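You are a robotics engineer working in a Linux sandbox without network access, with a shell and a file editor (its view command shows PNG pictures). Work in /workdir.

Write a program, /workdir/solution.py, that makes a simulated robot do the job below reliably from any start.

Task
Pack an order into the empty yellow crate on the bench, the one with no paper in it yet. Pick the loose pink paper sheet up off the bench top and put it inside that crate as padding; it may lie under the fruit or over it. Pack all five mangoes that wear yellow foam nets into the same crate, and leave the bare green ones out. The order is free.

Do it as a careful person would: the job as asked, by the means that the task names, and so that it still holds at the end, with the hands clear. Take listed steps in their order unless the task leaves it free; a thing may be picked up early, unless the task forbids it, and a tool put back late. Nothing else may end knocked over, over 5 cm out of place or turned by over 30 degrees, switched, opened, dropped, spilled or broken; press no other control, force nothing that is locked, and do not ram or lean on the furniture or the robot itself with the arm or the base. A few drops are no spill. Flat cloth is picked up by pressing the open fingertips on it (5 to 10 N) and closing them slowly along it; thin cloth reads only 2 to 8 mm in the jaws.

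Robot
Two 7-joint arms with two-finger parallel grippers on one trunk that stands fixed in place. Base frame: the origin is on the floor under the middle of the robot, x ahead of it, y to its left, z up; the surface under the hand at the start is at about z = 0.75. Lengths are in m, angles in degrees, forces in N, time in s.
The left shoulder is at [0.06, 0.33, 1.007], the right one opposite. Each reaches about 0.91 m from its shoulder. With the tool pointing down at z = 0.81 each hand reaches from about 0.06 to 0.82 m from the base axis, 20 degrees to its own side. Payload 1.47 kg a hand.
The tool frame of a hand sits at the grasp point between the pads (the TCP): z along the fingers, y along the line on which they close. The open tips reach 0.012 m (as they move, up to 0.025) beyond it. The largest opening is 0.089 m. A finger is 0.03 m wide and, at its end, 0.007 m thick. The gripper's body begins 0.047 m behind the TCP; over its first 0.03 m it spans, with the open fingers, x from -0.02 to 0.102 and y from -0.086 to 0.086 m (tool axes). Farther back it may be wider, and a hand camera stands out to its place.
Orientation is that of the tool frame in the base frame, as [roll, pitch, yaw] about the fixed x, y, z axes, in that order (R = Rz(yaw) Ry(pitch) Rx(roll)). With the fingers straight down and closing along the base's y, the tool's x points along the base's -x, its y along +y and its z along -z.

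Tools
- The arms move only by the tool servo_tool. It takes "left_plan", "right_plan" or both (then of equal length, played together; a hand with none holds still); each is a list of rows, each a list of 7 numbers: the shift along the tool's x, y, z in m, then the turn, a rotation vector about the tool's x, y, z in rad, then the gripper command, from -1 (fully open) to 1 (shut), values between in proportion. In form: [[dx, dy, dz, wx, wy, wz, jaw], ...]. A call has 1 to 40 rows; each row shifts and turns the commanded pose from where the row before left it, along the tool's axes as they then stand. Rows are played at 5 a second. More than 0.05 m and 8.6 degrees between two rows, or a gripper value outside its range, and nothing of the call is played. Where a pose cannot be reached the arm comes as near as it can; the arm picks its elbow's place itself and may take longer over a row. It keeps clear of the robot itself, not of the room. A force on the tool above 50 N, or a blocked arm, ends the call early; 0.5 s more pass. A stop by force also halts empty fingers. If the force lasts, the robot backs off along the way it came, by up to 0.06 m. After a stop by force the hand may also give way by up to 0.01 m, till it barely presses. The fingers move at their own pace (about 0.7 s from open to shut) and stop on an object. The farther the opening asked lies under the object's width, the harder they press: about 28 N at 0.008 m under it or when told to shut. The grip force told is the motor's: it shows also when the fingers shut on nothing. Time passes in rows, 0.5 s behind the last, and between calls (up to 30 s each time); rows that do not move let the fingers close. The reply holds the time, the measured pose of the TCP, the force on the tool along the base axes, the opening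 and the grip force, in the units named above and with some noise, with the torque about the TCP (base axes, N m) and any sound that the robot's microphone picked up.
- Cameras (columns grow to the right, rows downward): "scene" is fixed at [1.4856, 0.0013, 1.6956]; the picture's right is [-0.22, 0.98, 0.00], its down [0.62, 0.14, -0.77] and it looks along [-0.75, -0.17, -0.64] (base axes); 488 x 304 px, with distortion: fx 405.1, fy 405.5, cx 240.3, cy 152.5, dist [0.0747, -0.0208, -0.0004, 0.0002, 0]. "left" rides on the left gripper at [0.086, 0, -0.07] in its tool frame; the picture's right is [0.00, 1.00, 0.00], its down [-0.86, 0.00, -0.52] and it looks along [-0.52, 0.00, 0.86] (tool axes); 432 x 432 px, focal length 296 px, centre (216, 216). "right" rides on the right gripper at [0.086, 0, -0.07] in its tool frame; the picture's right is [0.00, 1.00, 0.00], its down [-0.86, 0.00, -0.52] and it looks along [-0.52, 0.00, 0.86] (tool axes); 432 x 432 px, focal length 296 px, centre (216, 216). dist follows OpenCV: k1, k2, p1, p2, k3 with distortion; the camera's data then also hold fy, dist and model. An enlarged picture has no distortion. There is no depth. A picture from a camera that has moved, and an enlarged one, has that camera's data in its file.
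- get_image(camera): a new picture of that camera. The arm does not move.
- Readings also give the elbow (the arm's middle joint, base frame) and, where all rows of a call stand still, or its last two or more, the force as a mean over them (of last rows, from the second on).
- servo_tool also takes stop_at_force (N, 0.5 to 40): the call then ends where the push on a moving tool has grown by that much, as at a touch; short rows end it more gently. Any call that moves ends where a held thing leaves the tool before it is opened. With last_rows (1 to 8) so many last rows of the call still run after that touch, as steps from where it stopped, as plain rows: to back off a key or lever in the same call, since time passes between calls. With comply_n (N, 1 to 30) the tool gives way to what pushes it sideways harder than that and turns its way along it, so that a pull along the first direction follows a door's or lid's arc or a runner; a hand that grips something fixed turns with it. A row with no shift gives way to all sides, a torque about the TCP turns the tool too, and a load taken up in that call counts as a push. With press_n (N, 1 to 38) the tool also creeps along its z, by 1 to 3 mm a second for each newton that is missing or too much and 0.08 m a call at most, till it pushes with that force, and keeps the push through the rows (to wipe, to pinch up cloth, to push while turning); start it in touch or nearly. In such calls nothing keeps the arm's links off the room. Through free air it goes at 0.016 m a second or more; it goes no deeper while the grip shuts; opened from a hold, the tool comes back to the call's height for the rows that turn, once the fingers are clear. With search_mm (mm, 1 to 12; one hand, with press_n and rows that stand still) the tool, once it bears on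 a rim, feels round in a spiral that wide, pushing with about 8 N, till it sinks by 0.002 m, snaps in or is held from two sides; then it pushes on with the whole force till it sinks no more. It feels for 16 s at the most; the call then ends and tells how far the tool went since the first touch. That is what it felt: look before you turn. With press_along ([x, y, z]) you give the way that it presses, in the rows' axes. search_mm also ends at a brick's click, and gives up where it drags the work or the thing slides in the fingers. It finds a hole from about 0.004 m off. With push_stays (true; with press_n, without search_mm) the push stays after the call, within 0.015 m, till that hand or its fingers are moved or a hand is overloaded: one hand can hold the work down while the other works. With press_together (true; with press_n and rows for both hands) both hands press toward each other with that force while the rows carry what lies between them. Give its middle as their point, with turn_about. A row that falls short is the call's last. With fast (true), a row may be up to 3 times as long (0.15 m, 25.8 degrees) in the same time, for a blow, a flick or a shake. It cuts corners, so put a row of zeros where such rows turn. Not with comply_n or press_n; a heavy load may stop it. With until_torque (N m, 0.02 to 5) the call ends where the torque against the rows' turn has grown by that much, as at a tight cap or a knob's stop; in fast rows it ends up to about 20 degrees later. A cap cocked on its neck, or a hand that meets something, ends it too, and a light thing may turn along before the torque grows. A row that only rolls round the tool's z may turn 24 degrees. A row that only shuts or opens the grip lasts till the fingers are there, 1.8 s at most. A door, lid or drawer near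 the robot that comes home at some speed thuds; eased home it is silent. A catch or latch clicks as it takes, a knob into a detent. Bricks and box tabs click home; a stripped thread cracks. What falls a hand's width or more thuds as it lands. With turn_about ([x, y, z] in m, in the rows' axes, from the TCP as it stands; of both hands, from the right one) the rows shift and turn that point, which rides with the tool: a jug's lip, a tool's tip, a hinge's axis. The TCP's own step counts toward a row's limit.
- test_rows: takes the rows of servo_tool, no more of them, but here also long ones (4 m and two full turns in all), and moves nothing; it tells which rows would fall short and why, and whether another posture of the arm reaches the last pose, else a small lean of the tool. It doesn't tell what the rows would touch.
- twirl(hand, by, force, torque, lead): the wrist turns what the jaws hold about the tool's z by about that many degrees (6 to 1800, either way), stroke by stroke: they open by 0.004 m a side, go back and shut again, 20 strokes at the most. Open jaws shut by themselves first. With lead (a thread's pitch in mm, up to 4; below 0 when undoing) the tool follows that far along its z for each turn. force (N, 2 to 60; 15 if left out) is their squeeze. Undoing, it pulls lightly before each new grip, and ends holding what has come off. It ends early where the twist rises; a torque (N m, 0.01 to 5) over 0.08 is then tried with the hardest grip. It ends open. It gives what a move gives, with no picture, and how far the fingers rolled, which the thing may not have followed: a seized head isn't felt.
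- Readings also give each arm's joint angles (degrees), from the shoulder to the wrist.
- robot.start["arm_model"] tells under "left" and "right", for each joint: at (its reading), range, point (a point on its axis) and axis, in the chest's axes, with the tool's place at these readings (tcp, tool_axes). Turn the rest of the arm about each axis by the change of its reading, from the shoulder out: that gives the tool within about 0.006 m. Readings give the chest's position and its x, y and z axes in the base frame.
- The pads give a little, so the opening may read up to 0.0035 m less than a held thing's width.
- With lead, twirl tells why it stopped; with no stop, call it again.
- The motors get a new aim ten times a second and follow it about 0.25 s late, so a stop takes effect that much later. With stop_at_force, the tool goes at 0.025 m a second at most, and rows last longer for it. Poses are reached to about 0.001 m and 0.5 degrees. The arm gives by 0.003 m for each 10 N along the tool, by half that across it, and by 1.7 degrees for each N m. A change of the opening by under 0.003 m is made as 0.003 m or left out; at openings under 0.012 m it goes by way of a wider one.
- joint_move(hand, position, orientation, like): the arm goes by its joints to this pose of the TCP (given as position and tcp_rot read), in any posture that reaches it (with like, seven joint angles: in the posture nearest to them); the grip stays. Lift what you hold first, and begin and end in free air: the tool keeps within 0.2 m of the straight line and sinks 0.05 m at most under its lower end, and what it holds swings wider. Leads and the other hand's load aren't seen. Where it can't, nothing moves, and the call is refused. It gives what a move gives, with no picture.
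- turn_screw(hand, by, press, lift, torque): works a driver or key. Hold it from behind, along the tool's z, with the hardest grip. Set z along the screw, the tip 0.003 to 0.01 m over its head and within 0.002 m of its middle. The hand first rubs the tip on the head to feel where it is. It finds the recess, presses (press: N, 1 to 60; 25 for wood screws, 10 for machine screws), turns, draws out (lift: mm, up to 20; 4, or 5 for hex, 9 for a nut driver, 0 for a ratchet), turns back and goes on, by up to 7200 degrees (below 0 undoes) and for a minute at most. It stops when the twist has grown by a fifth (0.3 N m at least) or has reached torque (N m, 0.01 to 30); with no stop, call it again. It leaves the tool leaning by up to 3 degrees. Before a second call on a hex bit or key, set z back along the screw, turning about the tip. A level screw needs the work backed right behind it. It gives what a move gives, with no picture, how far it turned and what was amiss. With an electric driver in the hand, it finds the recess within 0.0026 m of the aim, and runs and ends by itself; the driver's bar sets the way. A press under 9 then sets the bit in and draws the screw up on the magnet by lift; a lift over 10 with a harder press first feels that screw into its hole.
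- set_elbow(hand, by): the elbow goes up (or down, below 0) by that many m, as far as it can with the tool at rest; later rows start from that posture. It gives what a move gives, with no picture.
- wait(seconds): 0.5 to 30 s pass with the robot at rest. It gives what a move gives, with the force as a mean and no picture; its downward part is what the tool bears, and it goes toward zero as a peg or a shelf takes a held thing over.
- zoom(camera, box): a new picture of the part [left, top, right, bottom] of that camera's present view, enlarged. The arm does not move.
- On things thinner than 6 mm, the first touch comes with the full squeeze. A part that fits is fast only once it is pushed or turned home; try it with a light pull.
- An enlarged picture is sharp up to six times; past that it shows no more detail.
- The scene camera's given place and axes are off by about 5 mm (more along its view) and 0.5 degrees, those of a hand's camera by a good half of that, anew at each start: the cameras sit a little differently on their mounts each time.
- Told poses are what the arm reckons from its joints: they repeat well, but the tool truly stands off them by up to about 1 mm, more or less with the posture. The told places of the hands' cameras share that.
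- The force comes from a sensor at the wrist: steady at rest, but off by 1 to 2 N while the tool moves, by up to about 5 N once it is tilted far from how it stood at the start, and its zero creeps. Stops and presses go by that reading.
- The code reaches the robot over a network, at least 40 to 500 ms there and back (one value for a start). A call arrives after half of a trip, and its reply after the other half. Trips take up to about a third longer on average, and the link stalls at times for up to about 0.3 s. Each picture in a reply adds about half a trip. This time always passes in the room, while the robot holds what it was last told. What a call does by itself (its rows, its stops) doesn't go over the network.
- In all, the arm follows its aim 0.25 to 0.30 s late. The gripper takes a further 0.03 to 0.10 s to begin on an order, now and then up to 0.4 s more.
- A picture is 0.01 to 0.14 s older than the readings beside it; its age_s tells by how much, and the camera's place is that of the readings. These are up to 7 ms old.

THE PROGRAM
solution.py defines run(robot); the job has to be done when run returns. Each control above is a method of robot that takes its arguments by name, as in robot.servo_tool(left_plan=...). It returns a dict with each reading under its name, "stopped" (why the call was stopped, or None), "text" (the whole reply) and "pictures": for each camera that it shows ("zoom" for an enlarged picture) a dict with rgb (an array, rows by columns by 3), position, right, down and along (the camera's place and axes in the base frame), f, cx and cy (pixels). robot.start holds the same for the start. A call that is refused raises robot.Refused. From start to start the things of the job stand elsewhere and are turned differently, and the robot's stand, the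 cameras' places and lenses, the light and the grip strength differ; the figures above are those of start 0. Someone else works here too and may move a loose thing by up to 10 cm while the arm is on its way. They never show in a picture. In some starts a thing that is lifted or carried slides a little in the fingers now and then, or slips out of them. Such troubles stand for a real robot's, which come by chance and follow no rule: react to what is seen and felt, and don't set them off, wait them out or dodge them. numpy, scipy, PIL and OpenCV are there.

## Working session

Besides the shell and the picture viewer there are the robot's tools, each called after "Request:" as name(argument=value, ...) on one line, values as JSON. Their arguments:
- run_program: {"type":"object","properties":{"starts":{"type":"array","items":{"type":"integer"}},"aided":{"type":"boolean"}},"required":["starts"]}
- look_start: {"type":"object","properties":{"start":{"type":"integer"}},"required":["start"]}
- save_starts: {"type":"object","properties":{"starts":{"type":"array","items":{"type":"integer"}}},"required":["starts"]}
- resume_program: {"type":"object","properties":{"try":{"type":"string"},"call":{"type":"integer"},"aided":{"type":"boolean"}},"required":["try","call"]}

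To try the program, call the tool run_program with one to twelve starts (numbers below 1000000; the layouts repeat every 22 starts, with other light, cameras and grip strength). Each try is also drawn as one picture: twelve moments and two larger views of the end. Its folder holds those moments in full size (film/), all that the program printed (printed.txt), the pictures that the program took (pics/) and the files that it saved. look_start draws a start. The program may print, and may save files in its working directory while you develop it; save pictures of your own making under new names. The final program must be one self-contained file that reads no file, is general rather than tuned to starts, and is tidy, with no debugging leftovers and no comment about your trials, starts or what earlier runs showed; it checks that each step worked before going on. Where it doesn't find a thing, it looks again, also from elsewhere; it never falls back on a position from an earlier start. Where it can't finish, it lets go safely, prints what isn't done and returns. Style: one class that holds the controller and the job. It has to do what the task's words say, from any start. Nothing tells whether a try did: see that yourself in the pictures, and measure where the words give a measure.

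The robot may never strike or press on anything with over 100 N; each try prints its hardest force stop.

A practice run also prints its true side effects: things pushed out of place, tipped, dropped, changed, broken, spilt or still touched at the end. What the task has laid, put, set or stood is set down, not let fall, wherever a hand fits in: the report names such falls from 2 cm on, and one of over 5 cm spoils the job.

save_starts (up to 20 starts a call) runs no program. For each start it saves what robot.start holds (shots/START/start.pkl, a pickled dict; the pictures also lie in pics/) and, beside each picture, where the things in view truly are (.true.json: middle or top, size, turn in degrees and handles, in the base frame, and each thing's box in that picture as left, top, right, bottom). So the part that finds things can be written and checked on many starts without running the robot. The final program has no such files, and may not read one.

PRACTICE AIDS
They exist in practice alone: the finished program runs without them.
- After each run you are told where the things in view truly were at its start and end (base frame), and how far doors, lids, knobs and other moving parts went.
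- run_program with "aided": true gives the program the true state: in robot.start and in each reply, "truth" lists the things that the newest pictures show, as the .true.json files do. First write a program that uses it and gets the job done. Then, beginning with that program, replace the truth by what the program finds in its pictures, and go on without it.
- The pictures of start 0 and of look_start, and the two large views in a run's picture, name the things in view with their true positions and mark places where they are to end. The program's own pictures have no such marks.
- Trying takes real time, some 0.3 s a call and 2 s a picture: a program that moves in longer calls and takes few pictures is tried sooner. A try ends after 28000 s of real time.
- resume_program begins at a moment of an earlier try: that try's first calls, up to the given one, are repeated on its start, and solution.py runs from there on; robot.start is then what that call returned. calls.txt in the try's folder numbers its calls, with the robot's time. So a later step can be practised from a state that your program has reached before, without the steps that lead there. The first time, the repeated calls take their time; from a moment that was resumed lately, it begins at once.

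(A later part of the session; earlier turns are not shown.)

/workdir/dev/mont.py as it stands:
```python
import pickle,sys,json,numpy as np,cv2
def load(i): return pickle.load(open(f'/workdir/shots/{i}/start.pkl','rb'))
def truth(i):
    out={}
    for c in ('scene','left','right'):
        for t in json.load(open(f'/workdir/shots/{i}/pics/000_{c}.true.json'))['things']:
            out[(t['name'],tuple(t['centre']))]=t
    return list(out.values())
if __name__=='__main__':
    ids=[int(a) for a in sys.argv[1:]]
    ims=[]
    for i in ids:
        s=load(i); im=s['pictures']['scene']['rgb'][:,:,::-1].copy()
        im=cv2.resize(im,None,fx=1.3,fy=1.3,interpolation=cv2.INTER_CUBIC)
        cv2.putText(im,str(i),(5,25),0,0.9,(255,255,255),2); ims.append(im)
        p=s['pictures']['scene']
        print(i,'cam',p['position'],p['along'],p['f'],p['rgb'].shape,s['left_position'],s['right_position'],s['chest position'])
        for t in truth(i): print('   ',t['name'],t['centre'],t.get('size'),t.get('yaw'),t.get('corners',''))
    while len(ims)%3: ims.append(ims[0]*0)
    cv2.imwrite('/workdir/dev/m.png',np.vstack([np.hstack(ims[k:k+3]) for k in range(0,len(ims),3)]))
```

```bash
cd /workdir; ls runs/003_start4 runs/003_start4/pics; cut -c1-330 runs/003_start4/printed.txt | head -60; cat runs/003_start4/calls.txt | cut -c1-200
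```

```text
runs/003_start4:
calls.txt
film
film.png
pics
printed.txt
solution.py

runs/003_start4/pics:
000_left.json
000_left.png
000_right.json
000_right.png
000_scene.json
000_scene.png
002_left.json
002_left.png
003_right.json
003_right.png
012_scene.json
012_scene.png
013_left.json
013_left.png
015_scene.json
015_scene.png
017_scene.json
017_scene.png
018_left.json
018_left.png
[{'name': 'pink paper sheet', 'centre': [0.44, -0.1, 0.751], 'corners': [[0.594, -0.322, 0.75], [0.586, 0.127, 0.75], [0.286, 0.122, 0.75], [0.294, -0.328, 0.75]], 'top_z': 0.754, 'own_corners': [[0.286, 0.122, 0.75], [0.294, -0.328, 0.75], [0.594, -0.322, 0.75], [0.586, 0.127, 0.75]], 'lies_open': 1.0}, {'name': 'crate marked M
move t 3.9 stop None pics []
    left [0.4346, 0.0552, 1.0614] [-180.0, 0.2, 97.0] F [0.0, -0.1, 0.0] gap 0.0888 0.1 q [162.8, -84.1, -48.0, 97.4, -75.8, 130.1, -175.3] el [0.347, 0.3781, 1.072]
    right [0.4284, -0.2457, 1.0689] [-179.8, -0.1, -99.7] F [-0.2, -0.1, -0.1] gap 0.0888 0.1 q [154.4, -101.4, -24.1, 109.1, -75.7, 155.6, -175.1] el [0.337, -0.4391, 0.996]
time: 3.9
left_position: [0.4346, 0.0552, 1.0614]
left_tcp_rot: [-180.0, 0.2, 97.0]
left_contact_force: [0.0, -0.1, 0.0]
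left_ft_torque: [0.0, -0.02, 0.0]
left_finger_gap: 0.0888
left_grasp_force: 0.1
left_joint angles: [162.8, -84.1, -48.0, 97.4, -75.8, 130.1, -175.3]
left_elbow: [0.347, 0.3781, 1.072]
right_position: [0.4284, -0.2457, 1.0689]
right_tcp_rot: [-179.8, -0.1, -99.7]
right_contact_force: [-0.2, -0.1, -0.1]
right_ft_torque: [0.02, -0.01, 0.0]
right_finger_gap: 0.0888
right_grasp_force: 0.1
right_joint angles: [154.4, -101.4, -24.1, 109.1, -75.7, 155.6, -175.1]
right_elbow: [0.337, -0.4391, 0.996]
right hand out of reach, approached as far as the arm can: row 12 (row 12: the arm would meet the robot's body; short by 0.006 m and 3.0 degrees)
left joints allow a turn about the tool's z of: [0.0, -360.0]
right joints allow a turn about the tool's z of: [360.0, 0.0]
chest position: [0.0, 0.0001, 1.007]
chest axes: [[1.0, 0.0, 0.0], [0.0, 1.0, 0.0], [0.0, 0.0, 1.0]]
move t 6.1 stop None pics []
    left [0.436, 0.0553, 1.0274] [-180.0, 0.3, 96.0] F [0.0, 0.1, 0.3] gap 0.0888 0.0 q [163.3, -91.3, -47.3, 102.3, -80.6, 131.5, -175.3] el [0.3521, 0.377, 1.0361]
    right [0.4293, -0.2447, 1.0653] [-179.9, -0.1, -99.7] F [-0.1, 0.1, 0.3] gap 0.0888 0.1 q [154.3, -102.0, -24.4, 109.5, -76.2, 155.5, -175.4] el [0.337, -0.439, 0.993]
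move t 9.9 stop None pics []
    left [0.4367, 0.0558, 0.9768] [-179.4, -0.6, 95.5] F [-0.3, 0.0, 0.3] gap 0.0888 0.0 q [165.4, -102.2, -46.0, 107.8, -88.6, 135.8, -175.4] el [0.354, 0.3679, 0.981]
    right [0.4293, -0.2448, 1.0654] [-179.8, -0.1, -99.7] F [0.0, 0.0, 0.3] gap 0.0888 0.1 q [154.3, -102.0, -24.4, 109.5, -76.2, 155.5, -175.4] el [0.337, -0.439, 0.993]
time: 9.9
left_position: [0.4367, 0.0558, 0.9768]
left_tcp_rot: [-179.4, -0.6, 95.5]
left_contact_force: [-0.3, 0.0, 0.3]
left_ft_torque: [0.0, -0.05, 0.01]
left_finger_gap: 0.0888
left_grasp_force: 0.0
left_joint angles: [165.4, -102.2, -46.0, 107.8, -88.6, 135.8, -175.4]
left_elbow: [0.354, 0.3679, 0.981]
left hand out of reach, approached as far as the arm can: row 4 (row 4: joint 7 at its end (1 is at the shoulder); short by 0.003 m and 0.0 degrees)
right_position: [0.4293, -0.2448, 1.0654]
right_tcp_rot: [-179.8, -0.1, -99.7]
right_contact_force: [0.0, 0.0, 0.3]
right_ft_torque: [-0.01, 0.01, 0.01]
right_finger_gap: 0.0888
right_grasp_force: 0.1
right_joint angles: [154.3, -102.0, -24.4, 109.5, -76.2, 155.5, -175.4]
right_elbow: [0.337, -0.439, 0.993]
left joints allow a turn about the tool's z of: [0.0, -350.0]
chest position: [0.0, 0.0001, 1.007]
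chest axes: [[1.0, 0.0, 0.0], [0.0, 1.0, 0.0], [0.0, 0.0, 1.0]]
move t 11.7 stop None pics []
    left [0.4367, 0.0558, 0.9769] [-179.4, -0.6, 95.5] F [-0.2, 0.1, 0.4] gap 0.0888 0.0 q [165.4, -102.2, -46.0, 107.8, -88.6, 135.8, -175.4] el [0.354, 0.3679, 0.981]
    right [0.4293, -0.2452, 1.0636] [-179.8, -0.1, -99.2] F [-0.2, 0.4, 0.3] gap 0.0888 0.1 q [155.3, -102.7, -23.6, 109.7, -76.7, 156.4, -175.5] el [0.3381, -0.435, 0.989]
jaws t 13.7 stop None pics []
    left [0.4362, 0.0573, 0.9631] [-179.4, -0.5, 96.0] F [0.0, -0.2, 0.4] gap 0.084 0.1 q [164.0, -103.8, -47.4, 109.7, -89.3, 134.9, -175.2] el [0.352, 0.3741, 0.971]
    right [0.4293, -0.245, 1.0481] [-179.8, -0.1, -99.2] F [0.0, 0.0, 0.2] gap 0.084 0.0 q [154.3, -105.3, -24.5, 112.3, -77.7, 155.9, -176.1] el [0.3362, -0.4381, 0.9758]
time: 13.7
1 3.9 s servo_tool
2 4.0 s get_image
3 4.3 s get_image
4 6.1 s servo_tool
5 8.4 s servo_tool
6 9.9 s servo_tool
7 10.8 s servo_tool
8 11.7 s servo_tool
9 13.7 s servo_tool
10 13.8 s get_image
11 14.1 s get_image
12 15.6 s servo_tool
13 15.8 s get_image
14 16.8 s servo_tool
15 16.9 s get_image
16 17.2 s get_image
```

View /workdir/runs/003_start4/film.png

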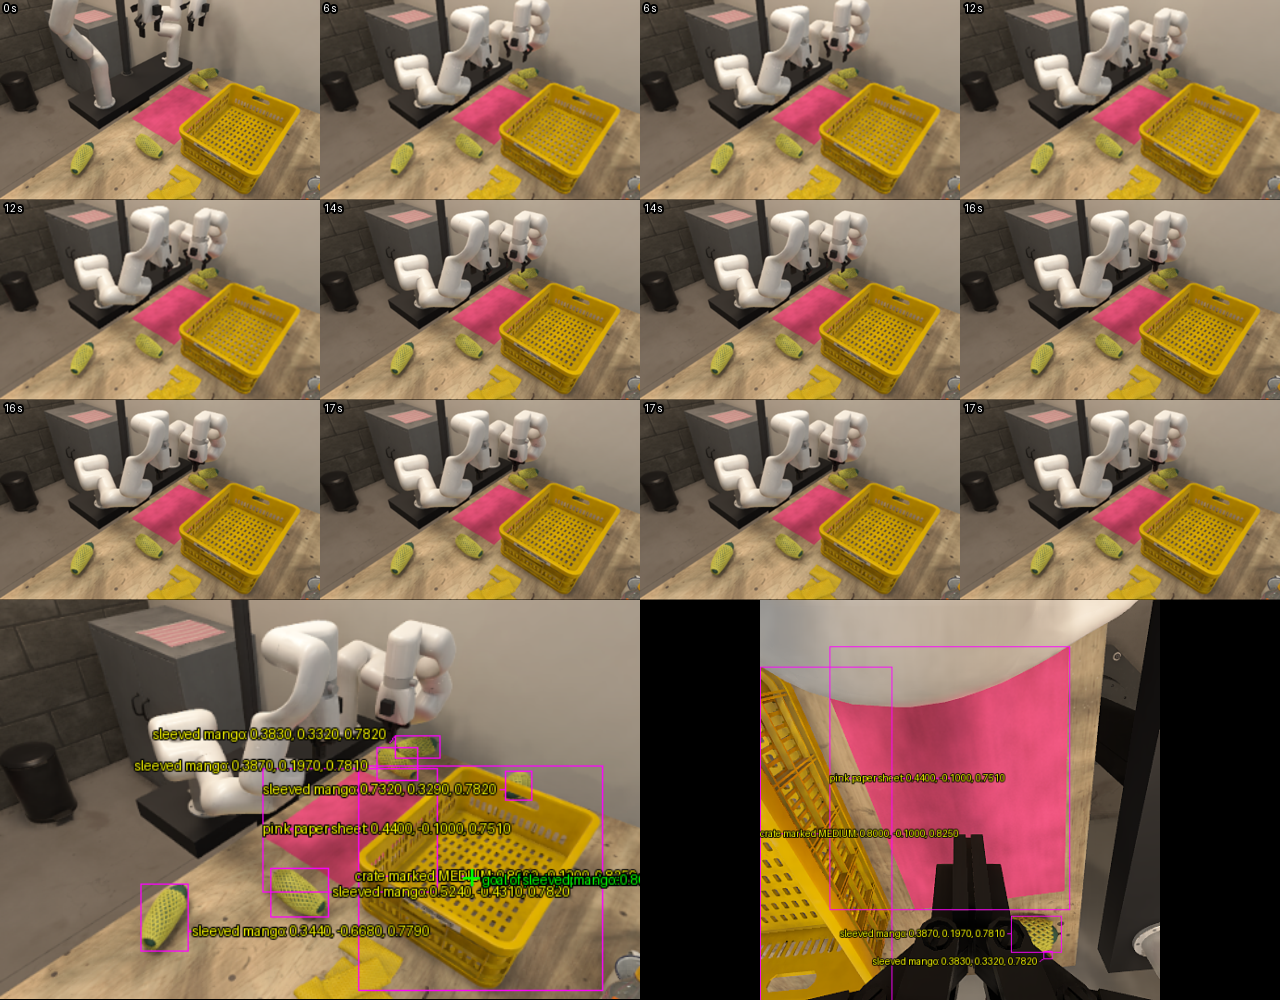

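```bash
cd /workdir; cat > dev/base.py <<'E'
import numpy as np, cv2, time, pickle
from scipy.spatial.transform import Rotation as Rot
np.set_printoptions(precision=4, suppress=True, linewidth=160)
HANDS=('left','right')
UP=np.array([0,0,1.])
SH={'left':np.array([.06,.33,1.007]),'right':np.array([.06,-.33,1.007])}
def mat(P):
    """P = x,y,z,yaw,leanx,leany (deg): fingers lean toward (leanx,leany)"""
    return Rot.from_rotvec(np.radians([P[5],-P[4],0])).as_matrix()@Rot.from_euler('z',P[3],degrees=True).as_matrix()@np.diag([1.,-1.,-1.])
def PP(p,yaw,lean=(0,0)): return np.array([*p,yaw,*lean],float)
class B:
    def __init__(s,robot):
        s.r=robot; s.last=robot.start; s.jaw={h:(-1. if robot.start[h+'_finger_gap']>0.05 else 1.) for h in HANDS}; s.truth=robot.start.get('truth'); s.n=0
    def take(s,rep,tag=''):
        if 'left_position' in rep: s.last=rep
        if rep.get('truth'): s.truth=rep['truth']
        return rep
    def show(s,tag,hands=HANDS):
        l=s.last
        print(tag,'t',l['time'],'stop',l['stopped'],[x for x in l['text'].split('\n') if 'reach' in x or 'sound' in x or 'press' in x])
        for h in hands: print('   ',h,s.pose(h),'F',l[h+'_contact_force'],'gap',l[h+'_finger_gap'],l[h+'_grasp_force'],'q',l[h+'_joint angles'],'el',l[h+'_elbow'])
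    def pose(s,h):
        p=np.array(s.last[h+'_position']); R=Rot.from_euler('xyz',s.last[h+'_tcp_rot'],degrees=True).as_matrix()
        z=R[:,2]; n=np.hypot(z[0],z[1]); lean=np.degrees(np.arctan2(n,-z[2]))*z[:2]/max(n,1e-9)
        x=mat([0,0,0,0,*lean]).T@R[:,0]; yaw=np.degrees(np.arctan2(-x[1],x[0]))
        d=p-SH[h]; ref=np.degrees(np.arctan2(d[1],d[0]))+s.last[h+'_joint angles'][6]*(1 if h=='left' else -1)
        return PP(p,ref+(yaw-ref+180)%360-180,lean)
    def move(s,step=0.04,turn=7.5,tag='move',opts={},**goals):
        goals={h:(g if isinstance(g,list) else [g]) for h,g in goals.items()}
        cur={h:s.pose(h) for h in goals}; rows={h:[] for h in goals}
        for k in range(len(next(iter(goals.values())))):
            n=1
            for h in goals:
                d=goals[h][k]-cur[h]; n=max(n,int(np.ceil(np.linalg.norm(d[:3])/step)),int(np.ceil(np.linalg.norm(d[3:])/turn)))
            for h in goals:
                Ps=np.linspace(cur[h],goals[h][k],n+1)
                for a,b in zip(Ps,Ps[1:]):
                    Ra=mat(a); rows[h].append([*(Ra.T@(b-a)[:3]),*Rot.from_matrix(Ra.T@mat(b)).as_rotvec(),s.jaw[h]])
                cur[h]=goals[h][k]
        N=len(next(iter(rows.values())))
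        for a in range(0,N,40):
            rep=s.take(s.r.servo_tool(**{h+'_plan':[[float(x) for x in r] for r in rows[h][a:a+40]] for h in rows},**opts))
            if rep['stopped']: break
        s.show(tag,list(goals)); return rep
    def jaws(s,seq,opts={},hands=HANDS,tag='jaws'):
        rep=s.take(s.r.servo_tool(**{h+'_plan':[[0,0,0,0,0,0,float(j)] for j in seq] for h in hands},**opts))
        for h in hands: s.jaw[h]=float(seq[-1])
        s.show(tag,hands); return rep
    def pic(s,cam,box=None):
        rep=s.take(s.r.get_image(camera=cam) if box is None else s.r.zoom(camera=cam,box=box))
        return rep
    def things(s,name):
        return [x for x in s.truth if name in x['name']]
    def paper(s):
        for x in s.things('paper'): print('PAPER',x['centre'],x['own_corners'],x['top_z'],x['lies_open'])
E
cat > dev/e1.py <<'E'
def run(robot):
    s=B(robot); t0=time.time()
    sh=s.things('paper')[0]; c=np.array(sh['centre'])
    L=c+[0,0.16,0]; R=c+[0,-0.16,0]
    def both(z,**k): return s.move(left=PP(L+UP*z,-90),right=PP(R+UP*z,90),**k)
    both(.3)
    both(.03)
    s.move(left=PP(L,-90),step=0.005,opts=dict(stop_at_force=3))
    s.move(right=PP(R,90),step=0.005,opts=dict(stop_at_force=3))
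    s.jaws([-1,-1,-1]+list(np.linspace(-1,1,20))+[1,1],opts=dict(press_n=7)); print(s.last['text'])
    s.pic('scene'); s.pic('left'); s.paper()
    both(.1,step=0.015)
    s.pic('scene'); s.paper()
    both(.3,step=0.02)
    s.pic('scene'); s.pic('left'); s.paper()
E
cat dev/base.py dev/e1.py > solution.py
```

```text
(no output)
```

Request:
run_program(starts=[4], aided=true)

```text
start 4: the program ran to its end; ended at 29 s after 12 calls; force stops 0; side effects: sheet is still touched; picture: runs/004_start4/film.png
truly, at the start (base frame, m): pink paper sheet middle [0.44, -0.1, 0.751], its own corners [[0.286, 0.122, 0.75], [0.294, -0.328, 0.75], [0.594, -0.322, 0.75], [0.586, 0.127, 0.75]], 100% lying open; crate marked MEDIUM middle [0.8, -0.1, 0.825], turned -90.0 degrees; sleeved mango middle [0.383, 0.332, 0.782], turned 52.0 degrees; sleeved mango middle [0.387, 0.197, 0.781], turned 172.0 degrees; sleeved mango middle [0.732, 0.329, 0.782], turned -89.0 degrees; sleeved mango middle [0.524, -0.431, 0.782], turned 179.0 degrees; sleeved mango middle [0.344, -0.668, 0.779], turned 118.0 degrees
truly, at the end (base frame, m): pink paper sheet middle [0.447, -0.101, 1.006], its own corners [[0.371, 0.125, 0.949], [0.341, -0.318, 0.956], [0.542, -0.33, 0.971], [0.559, 0.116, 0.958]], 71% lying open; crate marked MEDIUM middle [0.8, -0.1, 0.825], turned -90.0 degrees; sleeved mango middle [0.383, 0.332, 0.782], turned 52.0 degrees; sleeved mango middle [0.387, 0.197, 0.781], turned 172.0 degrees; sleeved mango middle [0.732, 0.329, 0.782], turned -89.0 degrees; sleeved mango middle [0.524, -0.431, 0.782], turned 179.0 degrees; sleeved mango middle [0.344, -0.668, 0.779], turned 118.0 degrees
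32.7, 146.2, 13.1, 25.4, -88.7] el [0.1491, -0.281, 1.287]
jaws t 23.0 stop None []
    left [  0.4412   0.0588   0.7751 -90.3991   0.4986  -0.2035] F [-0.3, -0.4, 7.1] gap 0.0016 27.6 q [52.0, 18.9, -16.2, 129.4, 9.4, 32.2, -61.7] el [0.1591, 0.2269, 1.2681]
    right [ 0.4412 -0.259   0.7754 89.7993  0.2014  0.3993] F [-0.7, 1.2, 8.0] gap 0.004 3.1 q [44.9, 8.2, -33.2, 146.1, 10.6, 27.2, -87.3] el [0.141, -0.2901, 1.2909]
time: 23.0
left_position: [0.4412, 0.0588, 0.7751]
left_tcp_rot: [-179.5, -0.2, -90.4]
left_contact_force: [-0.3, -0.4, 7.1]
left_mean force: [-1.0, -0.33, 7.67]
left_ft_torque: [0.02, 0.0, -0.07]
left_finger_gap: 0.0016
left_grasp_force: 27.6
left_joint angles: [52.0, 18.9, -16.2, 129.4, 9.4, 32.2, -61.7]
left_elbow: [0.1591, 0.2269, 1.2681]
right_position: [0.4412, -0.259, 0.7754]
right_tcp_rot: [179.8, -0.4, 89.8]
right_contact_force: [-0.7, 1.2, 8.0]
right_mean force: [-0.78, 0.95, 7.8]
right_ft_torque: [0.07, 0.08, -0.04]
right_finger_gap: 0.004
right_grasp_force: 3.1
right_joint angles: [44.9, 8.2, -33.2, 146.1, 10.6, 27.2, -87.3]
right_elbow: [0.141, -0.2901, 1.2909]
left joints allow a turn about the tool's z of: [160.0, -270.0]
right joints allow a turn about the tool's z of: [300.0, -90.0]
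chest position: [-0.0002, 0.0002, 1.007]
chest axes: [[1.0, 0.0, 0.0002], [0.0, 1.0, -0.0001], [-0.0002, 0.0001, 1.0]]
PAPER [0.449, -0.102, 0.758] [[0.337, 0.122, 0.75], [0.325, -0.317, 0.777], [0.558, -0.33, 0.773], [0.578, 0.117, 0.75]] 0.782 0.81
move t 25.4 stop None []
    left [  0.4392   0.0607   0.848  -89.8998  -0.1003   0.1998] F [-0.2, -1.5, 0.7] gap 0.0016 28.3 q [52.7, 9.3, -17.6, 127.3, 3.8, 44.1, -57.3] el [0.131, 0.263, 1.2881]
    right [ 0.4385 -0.2603  0.8471 89.8    -0.0014 -0.4   ] F [0.2, 1.2, -0.2] gap 0.0016 27.8 q [44.9, -5.9, -34.5, 144.2, -5.7, 40.9, -74.9] el [0.09, -0.342, 1.3029]
PAPER [0.446, -0.101, 0.802] [[0.368, 0.127, 0.75], [0.338, -0.319, 0.756], [0.545, -0.331, 0.777], [0.557, 0.116, 0.753]] 0.853 0.71
move t 28.6 stop None []
    left [  0.4408   0.0609   1.0513 -90.      -0.      -0.    ] F [-0.2, -0.9, 0.3] gap 0.0016 28.1 q [51.4, -2.7, -15.8, 105.9, -0.7, 76.7, -54.1] el [0.0941, 0.31, 1.3021]
    right [ 0.4393 -0.2598  1.0507 90.1998 -0.1996 -0.1007] F [0.6, 0.4, -0.2] gap 0.0016 27.9 q [44.5, -20.9, -28.6, 121.2, -10.0, 77.7, -70.4] el [0.0339, -0.3909, 1.2971]
PAPER [0.447, -0.101, 1.006] [[0.371, 0.125, 0.949], [0.342, -0.318, 0.955], [0.543, -0.331, 0.973], [0.559, 0.116, 0.957]] 1.056 0.71
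```

View /workdir/runs/004_start4/film.png

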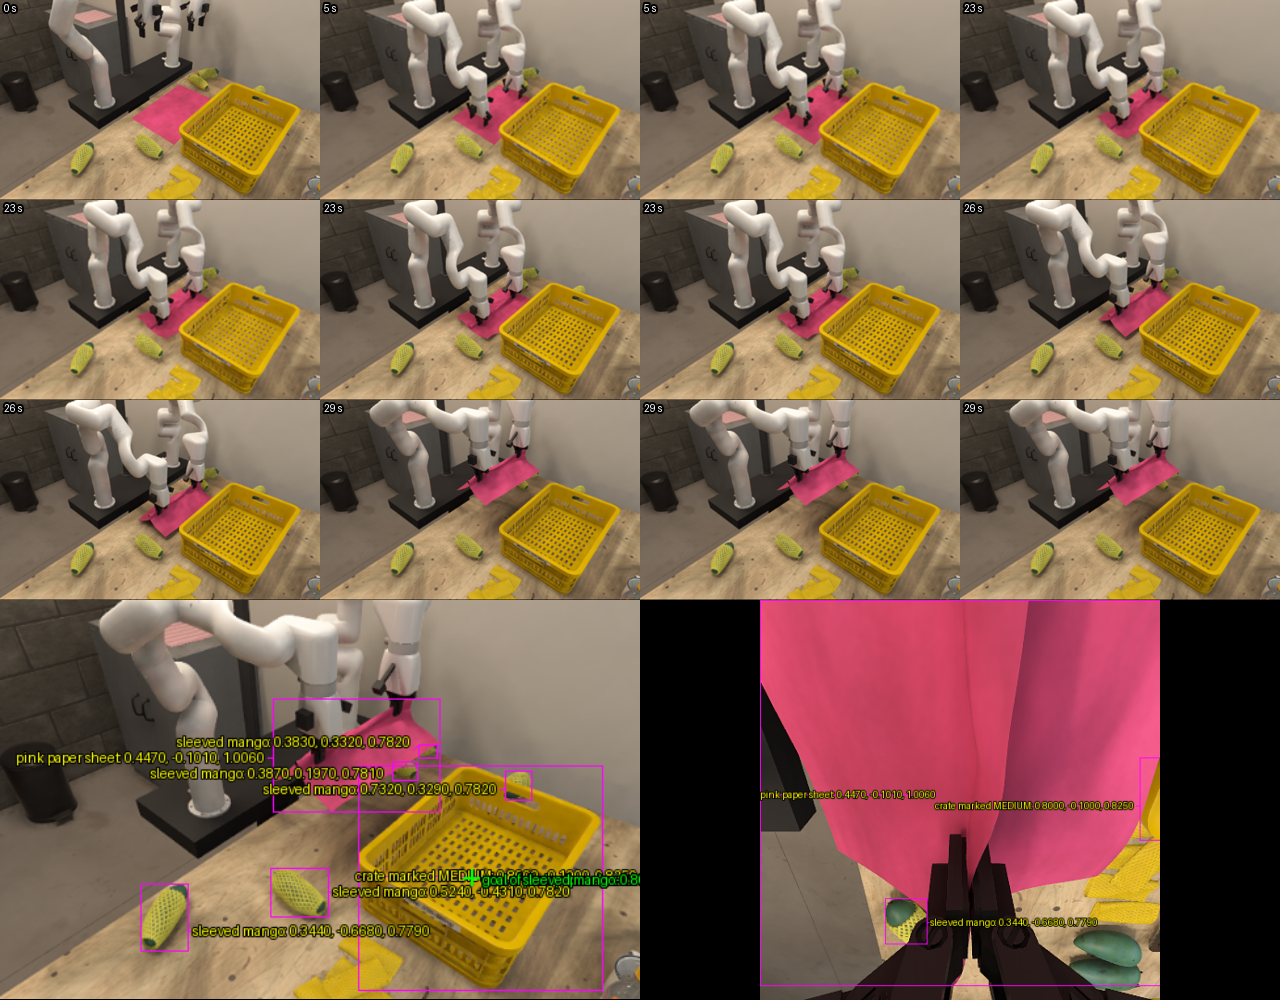

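```bash
cd /workdir; head -12 runs/004_start4/printed.txt; cat runs/004_start4/calls.txt; ls runs/004_start4/pics
```

```text
move t 3.2 stop None []
    left [  0.4397   0.0602   1.0519 -89.8002  -0.1996  -0.1007] F [0.0, -0.1, 0.1] gap 0.0888 0.1 q [53.6, -2.8, -17.8, 105.9, -0.7, 76.8, -53.8] el [0.094, 0.3111, 1.302]
    right [ 0.4405 -0.2601  1.0506 90.2    -0.0003  0.1   ] F [-0.1, -0.3, -0.2] gap 0.0888 0.1 q [44.8, -21.0, -28.9, 121.2, -10.1, 77.5, -70.5] el [0.034, -0.3921, 1.297]
move t 5.4 stop None []
    left [  0.4416   0.06     0.7806 -89.9003   0.1997   0.2003] F [0.0, 0.1, 0.1] gap 0.0888 0.0 q [53.1, 18.4, -17.4, 129.0, 9.3, 33.7, -61.3] el [0.1571, 0.2279, 1.2689]
    right [ 0.4394 -0.2606  0.781  89.6999 -0.1005 -0.0995] F [0.3, 0.1, 0.0] gap 0.0888 0.0 q [46.7, 6.8, -35.3, 146.3, 8.0, 28.5, -85.2] el [0.1352, -0.2939, 1.293]
move t 7.2 stop stopped in row 6 (left hand): the force on the tool changed by as much as was asked; the commanded pose now lies on the row's line, as far along as the tool got []
    left [  0.4404   0.06     0.7629 -89.9002   0.1998   0.1003] F [0.1, 0.0, 1.0] gap 0.0888 0.5 q [52.1, 20.7, -16.2, 129.4, 10.7, 31.0, -62.2] el [0.164, 0.22, 1.2631]
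move t 9.1 stop stopped in row 6 (right hand): the force on the tool changed by as much as was asked; the commanded pose now lies on the row's line, as far along as the tool got []
    right [ 0.4398 -0.2595  0.7629 89.7    -0.001  -0.2   ] F [0.2, -0.3, 0.8] gap 0.0888 0.3 q [45.1, 10.7, -32.7, 146.2, 13.1, 25.4, -88.7] el [0.1491, -0.281, 1.287]
jaws t 23.0 stop None []
    left [  0.4412   0.0588   0.7751 -90.3991   0.4986  -0.2035] F [-0.3, -0.4, 7.1] gap 0.0016 27.6 q [52.0, 18.9, -16.2, 129.4, 9.4, 32.2, -61.7] el [0.1591, 0.2269, 1.2681]
1 3.2 s servo_tool
2 5.4 s servo_tool
3 7.2 s servo_tool
4 9.1 s servo_tool
5 23.0 s servo_tool
6 23.1 s get_image
7 23.4 s get_image
8 25.4 s servo_tool
9 25.6 s get_image
10 28.6 s servo_tool
11 28.7 s get_image
12 29.0 s get_image
000_left.json
000_left.png
000_right.json
000_right.png
000_scene.json
000_scene.png
008_scene.json
008_scene.png
009_left.json
009_left.png
011_scene.json
011_scene.png
013_scene.json
013_scene.png
014_left.json
014_left.png
```

```bash
cd /workdir; cat > dev/kin.py <<'E'
import sys; sys.path.insert(0,'/workdir/dev')
from base import *
from mont import load
s=load(0); M=s['arm_model']
def fk(h,q):
    m=M[h]; R=np.eye(3); t=np.zeros(3); ax=[];pt=[]
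    for i in range(7):
        a=np.array(m['axis'][i]); a/=np.linalg.norm(a); p=np.array(m['point'][i]); ax.append(R@a); pt.append(R@p+t)
        Ri=Rot.from_rotvec(a*np.radians(q[i]-m['at'][i])).as_matrix()
        t=t+R@(p-Ri@p); R=R@Ri
    o=np.array([0,0,1.007])
    return R@np.array(m['tcp'])+t+o, R@np.array(m['tool_axes']).T, np.array(ax), np.array(pt)+o
if __name__=='__main__':
    for h in HANDS:
        p,R,ax,pt=fk(h,[0]*7); print(h,p,'\n',R,'\n',ax,'\n',pt)
    print(fk('left',[52.0, 18.9, -16.2, 129.4, 9.4, 32.2, -61.7])[:2])
    print(fk('right',[44.9, 8.2, -33.2, 146.1, 10.6, 27.2, -87.3])[:2])
    for lean in (0,10,15,20,25,30,35,40):
        l=np.radians(lean)
        print(lean,[round(np.sqrt(.645**2-(z+.247*np.cos(l)-.076*np.sin(l)-1.007)**2)+.076*np.cos(l)+.247*np.sin(l),3) for z in (.78,.8,.9,1.0,1.05,1.1)])
E
python3 dev/kin.py
cat > dev/e1.py <<'E'
def run(robot):
    s=B(robot); t0=time.time()
    def both(x,z,l,**k): return s.move(left=PP([x,.06,z],-90,(l,0)),right=PP([x,-.26,z],90,(l,0)),**k)
    both(.55,1.05,0,step=.02); s.pic('scene'); s.paper()
    both(.775,1.02,25,step=.015); s.pic('scene'); s.paper()
    both(.785,.9,22,step=.015); s.pic('scene'); s.pic('left'); s.paper()
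    both(.80,.80,22,step=.01); s.pic('scene'); s.pic('left'); s.paper()
    s.jaws(np.linspace(1,-.3,6)); s.pic('scene'); s.paper()
    both(.78,.95,22,step=.02); s.pic('scene'); s.paper()
    both(.6,1.1,0); s.pic('scene');  s.pic('left'); s.paper()
E
cat dev/base.py dev/e1.py > solution.py
```

```text
left [-0.0409  0.3299  1.8891] 
 [[-1.     -0.     -0.0001]
 [ 0.     -1.     -0.0001]
 [-0.0001 -0.0001  1.    ]] 
 [[ 0.      0.     -1.    ]
 [-0.      1.      0.    ]
 [-0.     -0.     -1.    ]
 [-0.      1.      0.    ]
 [ 0.0001  0.0001 -1.    ]
 [-0.      1.      0.0001]
 [ 0.0001  0.0001 -1.    ]] 
 [[ 0.06    0.33    1.007 ]
 [ 0.06    0.33    1.007 ]
 [ 0.06    0.33    1.3   ]
 [ 0.1125  0.33    1.3   ]
 [ 0.035   0.33    1.6424]
 [ 0.035   0.33    1.6424]
 [-0.041   0.33    1.7393]]
right [-0.0409 -0.33    1.8893] 
 [[-1.     -0.0001  0.    ]
 [ 0.0001 -1.      0.    ]
 [ 0.      0.      1.    ]] 
 [[ 0.      0.      1.    ]
 [-0.      1.      0.    ]
 [ 0.     -0.      1.    ]
 [-0.      1.      0.    ]
 [ 0.0001 -0.      1.    ]
 [ 0.      1.      0.    ]
 [ 0.      0.      1.    ]] 
 [[ 0.06   -0.33    1.007 ]
 [ 0.06   -0.33    1.007 ]
 [ 0.06   -0.33    1.3   ]
 [ 0.1125 -0.33    1.3   ]
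 [ 0.0351 -0.33    1.6425]
 [ 0.0351 -0.33    1.6425]
 [-0.0409 -0.33    1.7395]]
(array([0.4415, 0.0589, 0.7753]), array([[-0.007 , -0.9999,  0.0097],
       [-1.    ,  0.007 , -0.0031],
       [ 0.003 , -0.0097, -0.9999]]))
(array([ 0.4413, -0.2592,  0.7751]), array([[ 0.0027,  1.    ,  0.0025],
       [ 1.    , -0.0027,  0.0066],
       [ 0.0067,  0.0025, -1.    ]]))
0 [np.float64(0.721), np.float64(0.72), np.float64(0.706), np.float64(0.675), np.float64(0.652), np.float64(0.624)]
10 [np.float64(0.763), np.float64(0.762), np.float64(0.751), np.float64(0.723), np.float64(0.702), np.float64(0.676)]
15 [np.float64(0.782), np.float64(0.782), np.float64(0.773), np.float64(0.747), np.float64(0.727), np.float64(0.702)]
20 [np.float64(0.801), np.float64(0.801), np.float64(0.793), np.float64(0.769), np.float64(0.751), np.float64(0.727)]
25 [np.float64(0.817), np.float64(0.818), np.float64(0.813), np.float64(0.791), np.float64(0.774), np.float64(0.752)]
30 [np.float64(0.832), np.float64(0.834), np.float64(0.831), np.float64(0.812), np.float64(0.796), np.float64(0.776)]
35 [np.float64(0.845), np.float64(0.847), np.float64(0.847), np.float64(0.831), np.float64(0.817), np.float64(0.798)]
40 [np.float64(0.856), np.float64(0.859), np.float64(0.861), np.float64(0.848), np.float64(0.835), np.float64(0.818)]
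```

Request:
resume_program(try="runs/004_start4", call=12, aided=true)

```text
start 4: the program ran to its end; ended at 51 s after 17 calls; force stops 0; side effects: none; picture: runs/005_start4/film.png
truly, at the start (base frame, m): pink paper sheet middle [0.44, -0.1, 0.751], its own corners [[0.286, 0.122, 0.75], [0.294, -0.328, 0.75], [0.594, -0.322, 0.75], [0.586, 0.127, 0.75]], 100% lying open; crate marked MEDIUM middle [0.8, -0.1, 0.825], turned -90.0 degrees; sleeved mango middle [0.383, 0.332, 0.782], turned 52.0 degrees; sleeved mango middle [0.387, 0.197, 0.781], turned 172.0 degrees; sleeved mango middle [0.732, 0.329, 0.782], turned -89.0 degrees; sleeved mango middle [0.524, -0.431, 0.782], turned 179.0 degrees; sleeved mango middle [0.344, -0.668, 0.779], turned 118.0 degrees
truly, at the end (base frame, m): pink paper sheet middle [0.816, -0.103, 0.766], its own corners [[0.702, 0.128, 0.758], [0.675, -0.321, 0.772], [0.943, -0.331, 0.773], [0.952, 0.118, 0.758]], 89% lying open; crate marked MEDIUM middle [0.8, -0.1, 0.825], turned -90.0 degrees; sleeved mango middle [0.383, 0.332, 0.782], turned 52.0 degrees; sleeved mango middle [0.387, 0.197, 0.781], turned 172.0 degrees; sleeved mango middle [0.732, 0.329, 0.782], turned -89.0 degrees; sleeved mango middle [0.524, -0.431, 0.782], turned 179.0 degrees; sleeved mango middle [0.344, -0.668, 0.779], turned 118.0 degrees; foam sleeve middle [0.74, -0.434, 0.758], its own corners [[0.676, -0.41, 0.759], [0.68, -0.468, 0.76], [0.804, -0.459, 0.757], [0.8, -0.402, 0.76]], 100% lying open; foam sleeve middle [0.76, -0.51, 0.77], its own corners [[0.71, -0.557, 0.773], [0.763, -0.578, 0.775], [0.811, -0.464, 0.766], [0.758, -0.442, 0.771]], 100% lying open
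 stop None []
    left [  0.786    0.0603   0.9006 -89.9196  22.1998   0.1337] F [-0.4, 1.0, 0.4] gap 0.0016 27.9 q [33.1, 55.5, -21.1, 54.4, 10.7, 51.6, -71.2] el [0.2959, 0.199, 1.1331]
    right [ 0.7855 -0.2595  0.9014 90.0604 22.3997  0.2288] F [0.2, -1.1, 0.3] gap 0.0016 27.6 q [26.4, 43.5, -28.7, 78.3, 24.9, 41.4, -97.3] el [0.2821, -0.2482, 1.188]
PAPER [0.804, -0.101, 0.864] [[0.732, 0.124, 0.794], [0.712, -0.317, 0.79], [0.909, -0.329, 0.854], [0.924, 0.112, 0.829]] 0.909 0.71
move t 41.2 stop None []
    left [  0.7997   0.0598   0.7993 -89.9     22.1      0.0386] F [-0.3, -0.4, 0.4] gap 0.0016 27.6 q [30.7, 66.5, -18.7, 50.7, 10.8, 44.0, -70.3] el [0.3169, 0.197, 1.078]
    right [ 0.7987 -0.2599  0.7991 90.1    21.8     0.038 ] F [0.2, 0.6, -0.1] gap 0.0016 27.7 q [23.3, 54.9, -24.9, 75.0, 29.0, 33.8, -99.4] el [0.3139, -0.2452, 1.1368]
PAPER [0.815, -0.102, 0.774] [[0.712, 0.128, 0.764], [0.694, -0.321, 0.762], [0.923, -0.332, 0.762], [0.945, 0.115, 0.758]] 0.808 0.8
jaws t 44.6 stop None []
    left [  0.7996   0.06     0.7989 -89.8425  21.7006  -0.2476] F [-0.4, 0.2, 0.2] gap 0.0576 0.0 q [30.4, 66.7, -18.3, 50.1, 11.0, 44.6, -70.5] el [0.3179, 0.1979, 1.0771]
    right [ 0.7987 -0.26    0.799  90.     21.8    -0.    ] F [-0.2, 0.3, 0.2] gap 0.0576 0.0 q [23.3, 54.9, -25.0, 74.9, 28.9, 33.8, -99.3] el [0.3139, -0.2452, 1.1368]
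PAPER [0.816, -0.103, 0.766] [[0.701, 0.128, 0.758], [0.676, -0.321, 0.772], [0.943, -0.331, 0.772], [0.952, 0.118, 0.758]] 0.797 0.89
move t 47.3 stop None []
    left [  0.7793   0.0595   0.9497 -89.9     22.1      0.0386] F [-0.4, 0.2, 0.1] gap 0.0576 0.1 q [33.4, 52.3, -21.9, 52.0, 10.4, 57.2, -71.2] el [0.2891, 0.202, 1.1479]
    right [ 0.781  -0.2597  0.9505 90.     21.8    -0.    ] F [0.0, -0.1, 0.0] gap 0.0576 0.1 q [27.4, 40.4, -31.0, 75.3, 23.2, 48.2, -95.9] el [0.271, -0.2509, 1.2009]
PAPER [0.816, -0.103, 0.766] [[0.702, 0.128, 0.758], [0.675, -0.321, 0.772], [0.943, -0.331, 0.773], [0.952, 0.118, 0.758]] 0.798 0.89
move t 50.2 stop None []
    left [  0.6004   0.061    1.0981 -90.5003   0.3009   0.0974] F [-0.3, 0.2, 0.2] gap 0.0576 0.1 q [36.9, 31.5, -18.5, 53.4, 9.4, 96.1, -68.5] el [0.226, 0.226, 1.2311]
    right [ 0.6005 -0.26    1.0995 90.0002  0.1    -0.2   ] F [0.0, 0.1, 0.3] gap 0.0576 0.0 q [37.0, 17.5, -37.4, 76.6, 10.3, 89.3, -89.3] el [0.181, -0.279, 1.2742]
PAPER [0.816, -0.103, 0.766] [[0.702, 0.128, 0.758], [0.675, -0.321, 0.772], [0.943, -0.331, 0.773], [0.952, 0.118, 0.758]] 0.798 0.89
```

View /workdir/runs/005_start4/film.png

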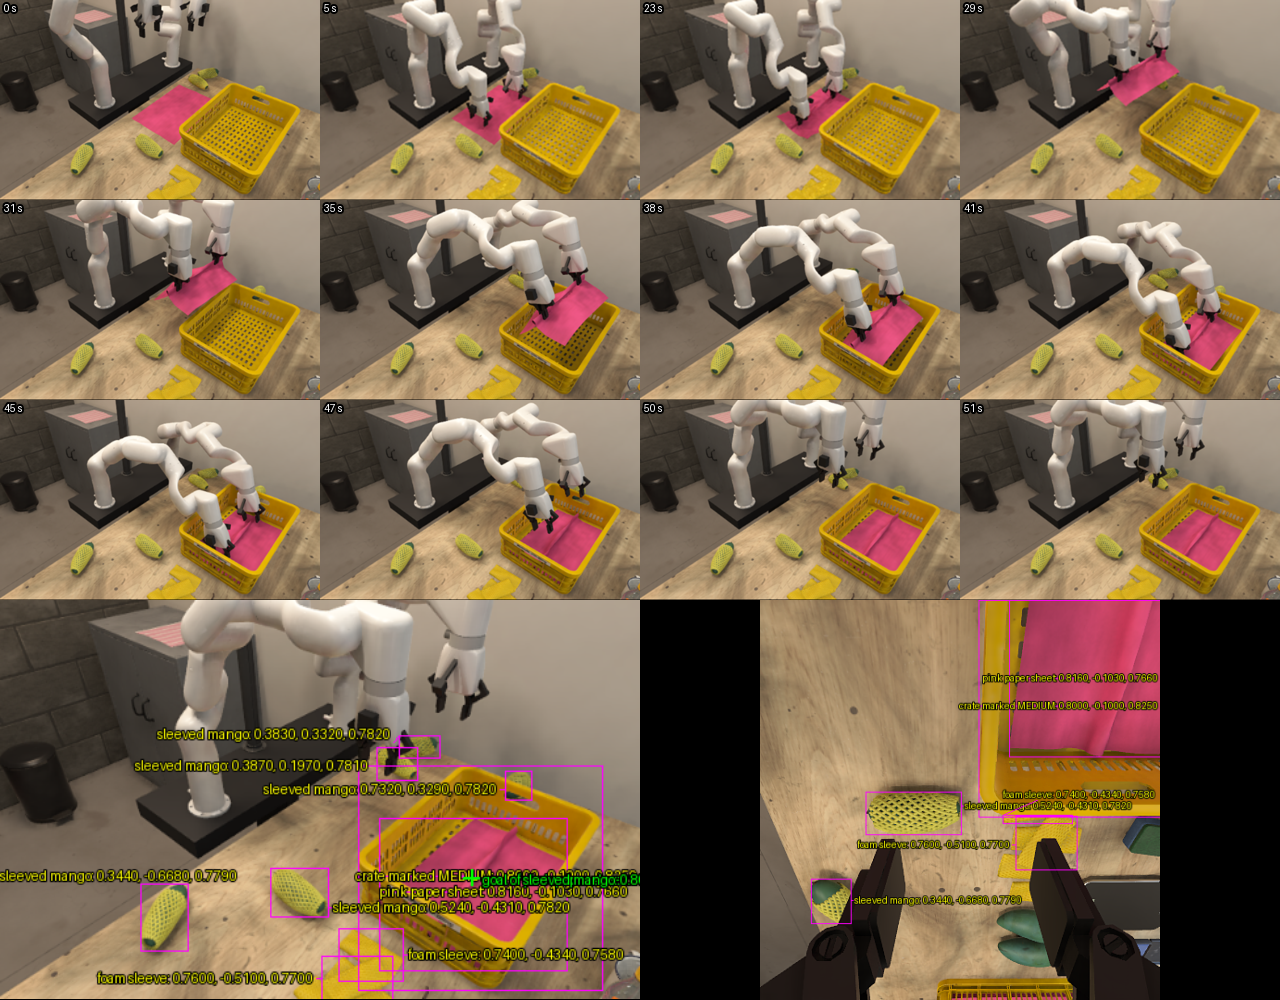

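```bash
cd /workdir; ls runs/005_start4/pics; cat runs/005_start4/calls.txt | tr '\n' ';'; cat > dev/sheet.py <<'E'
import sys,cv2,numpy as np
# usage: sheet.py cols height files...
cols=int(sys.argv[1]); H=int(sys.argv[2]); ims=[]
for f in sys.argv[3:]:
    im=cv2.imread(f); im=cv2.resize(im,None,fx=H/im.shape[0],fy=H/im.shape[0],interpolation=cv2.INTER_AREA if H<im.shape[0] else cv2.INTER_CUBIC)
    cv2.putText(im,f.split('/')[-1][:-4],(4,16),0,0.5,(255,255,255),1,cv2.LINE_AA); ims.append(im)
rows=[np.hstack(ims[k:k+cols]) for k in range(0,len(ims),cols)]
W=max(r.shape[1] for r in rows)
cv2.imwrite('/workdir/dev/m.png',np.vstack([np.pad(r,((0,0),(0,W-r.shape[1]),(0,0))) for r in rows]))
E
python3 dev/sheet.py 3 380 $(ls runs/005_start4/pics/0[1-9]*.png | tail -9)
```

```text
016_left.json
016_left.png
018_scene.json
018_scene.png
020_scene.json
020_scene.png
022_scene.json
022_scene.png
023_left.json
023_left.png
025_scene.json
025_scene.png
026_left.json
026_left.png
028_scene.json
028_scene.png
030_scene.json
030_scene.png
032_scene.json
032_scene.png
033_left.json
033_left.png
1 3.2 s servo_tool;2 5.4 s servo_tool;3 7.2 s servo_tool;4 9.1 s servo_tool;5 23.0 s servo_tool;6 23.1 s get_image;7 23.4 s get_image;8 25.4 s servo_tool;9 25.6 s get_image;10 28.6 s servo_tool;11 28.7 s get_image;12 29.0 s get_image;13 31.0 s servo_tool;14 31.1 s get_image;15 35.2 s servo_tool;16 35.4 s get_image;17 37.8 s servo_tool;18 38.0 s get_image;19 38.2 s get_image;20 41.2 s servo_tool;21 41.3 s get_image;22 41.6 s get_image;23 44.6 s servo_tool;24 44.7 s get_image;25 47.3 s servo_tool;26 47.4 s get_image;27 50.2 s servo_tool;28 50.4 s get_image;29 50.6 s get_image;
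```

View /workdir/dev/m.png

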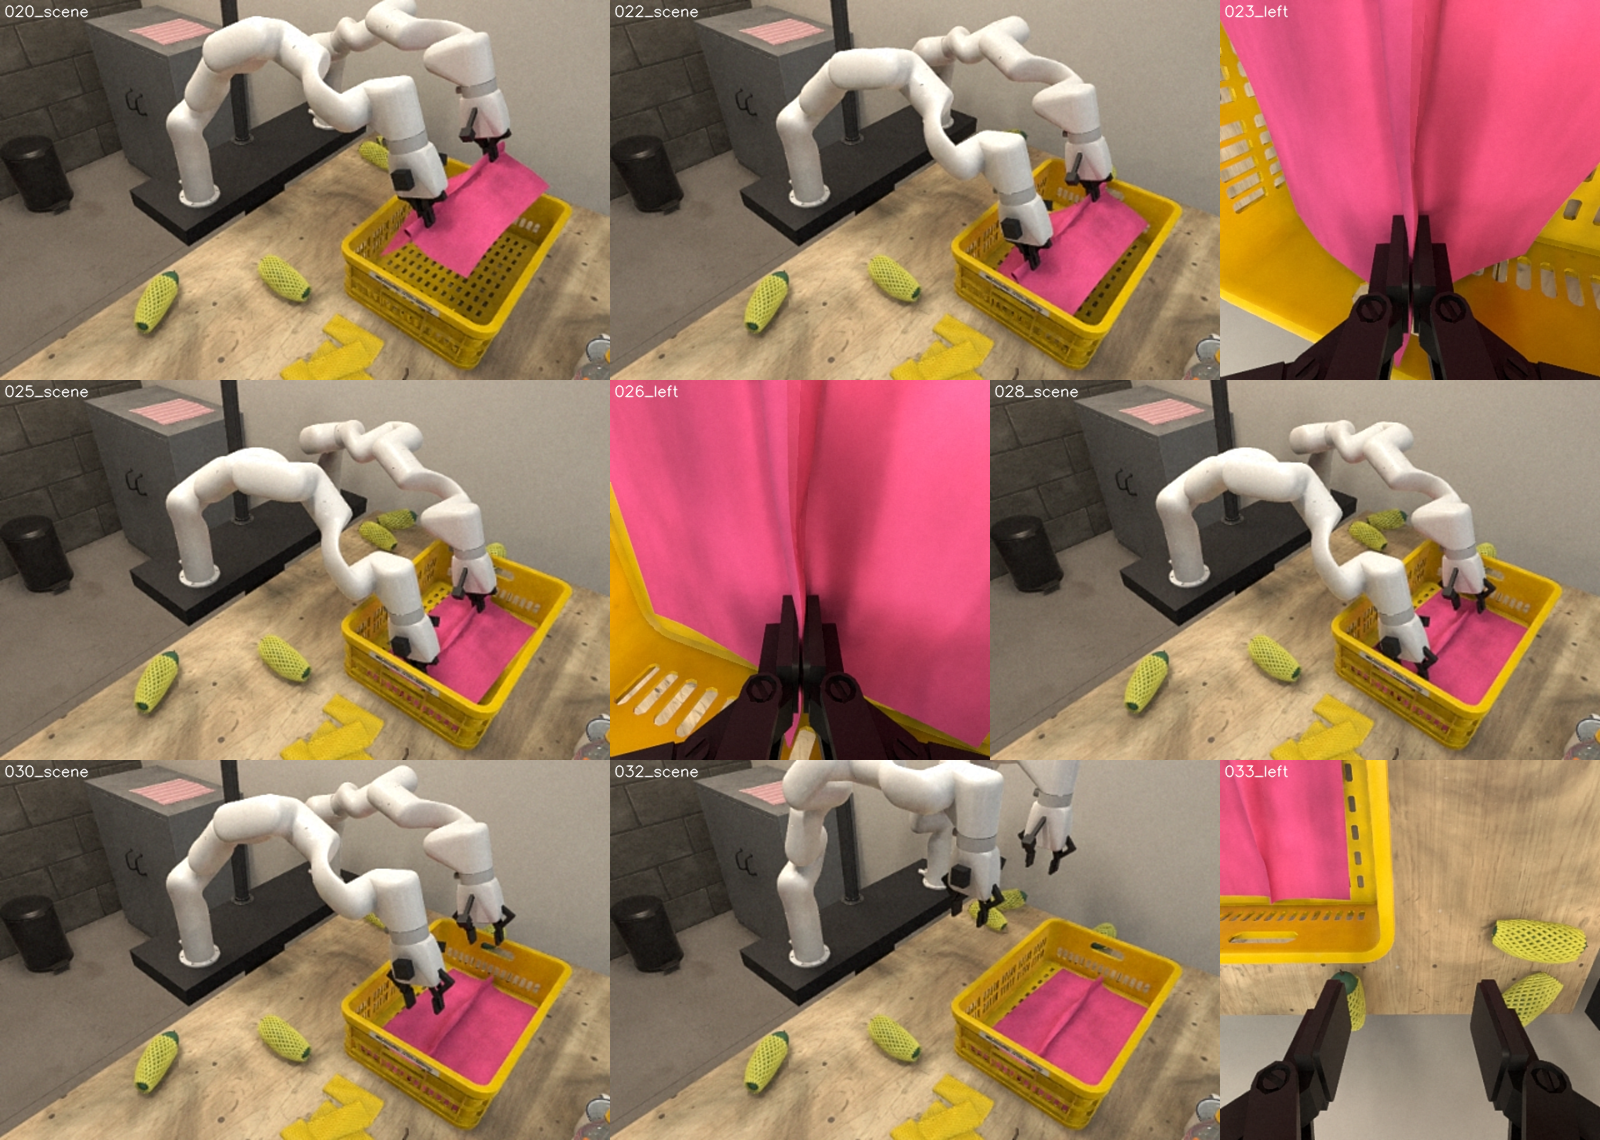

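```bash
cd /workdir; cat > dev/e1.py <<'E'
def run(robot):
    s=B(robot); t0=time.time()
    ms=s.things('mango')
    s.move(left=PP([.50,.22,1.25],0,(31,0)),right=PP([.48,-.55,1.25],0,(31,0)),step=.05*.95,turn=8)
    s.pic('left'); s.pic('right'); s.pic('scene'); print(s.truth)
    s.move(left=PP([.40,.22,1.25],0,(10,0)),right=PP([.62,-.14,1.27],0,(42,0)))
    s.pic('right'); s.pic('left')
    L=sorted([m for m in ms if m['centre'][1]>0],key=lambda m:m['centre'][0])[1]
    R=sorted([m for m in ms if m['centre'][1]<0],key=lambda m:-m['centre'][1])[0]
    def yaw(m,ref): return ref+(m['yaw']-ref+90)%180-90
    s.move(left=PP([*L['centre'][:2],1.1],yaw(L,-60)),right=PP([*R['centre'][:2],1.1],yaw(R,-60)))
    s.move(left=PP([*L['centre'][:2],.97],yaw(L,-60)),right=PP([*R['centre'][:2],.97],yaw(R,-60)))
    s.pic('right'); s.pic('left'); print(s.truth)
E
cat dev/base.py dev/e1.py > solution.py
```

```text
(no output)
```

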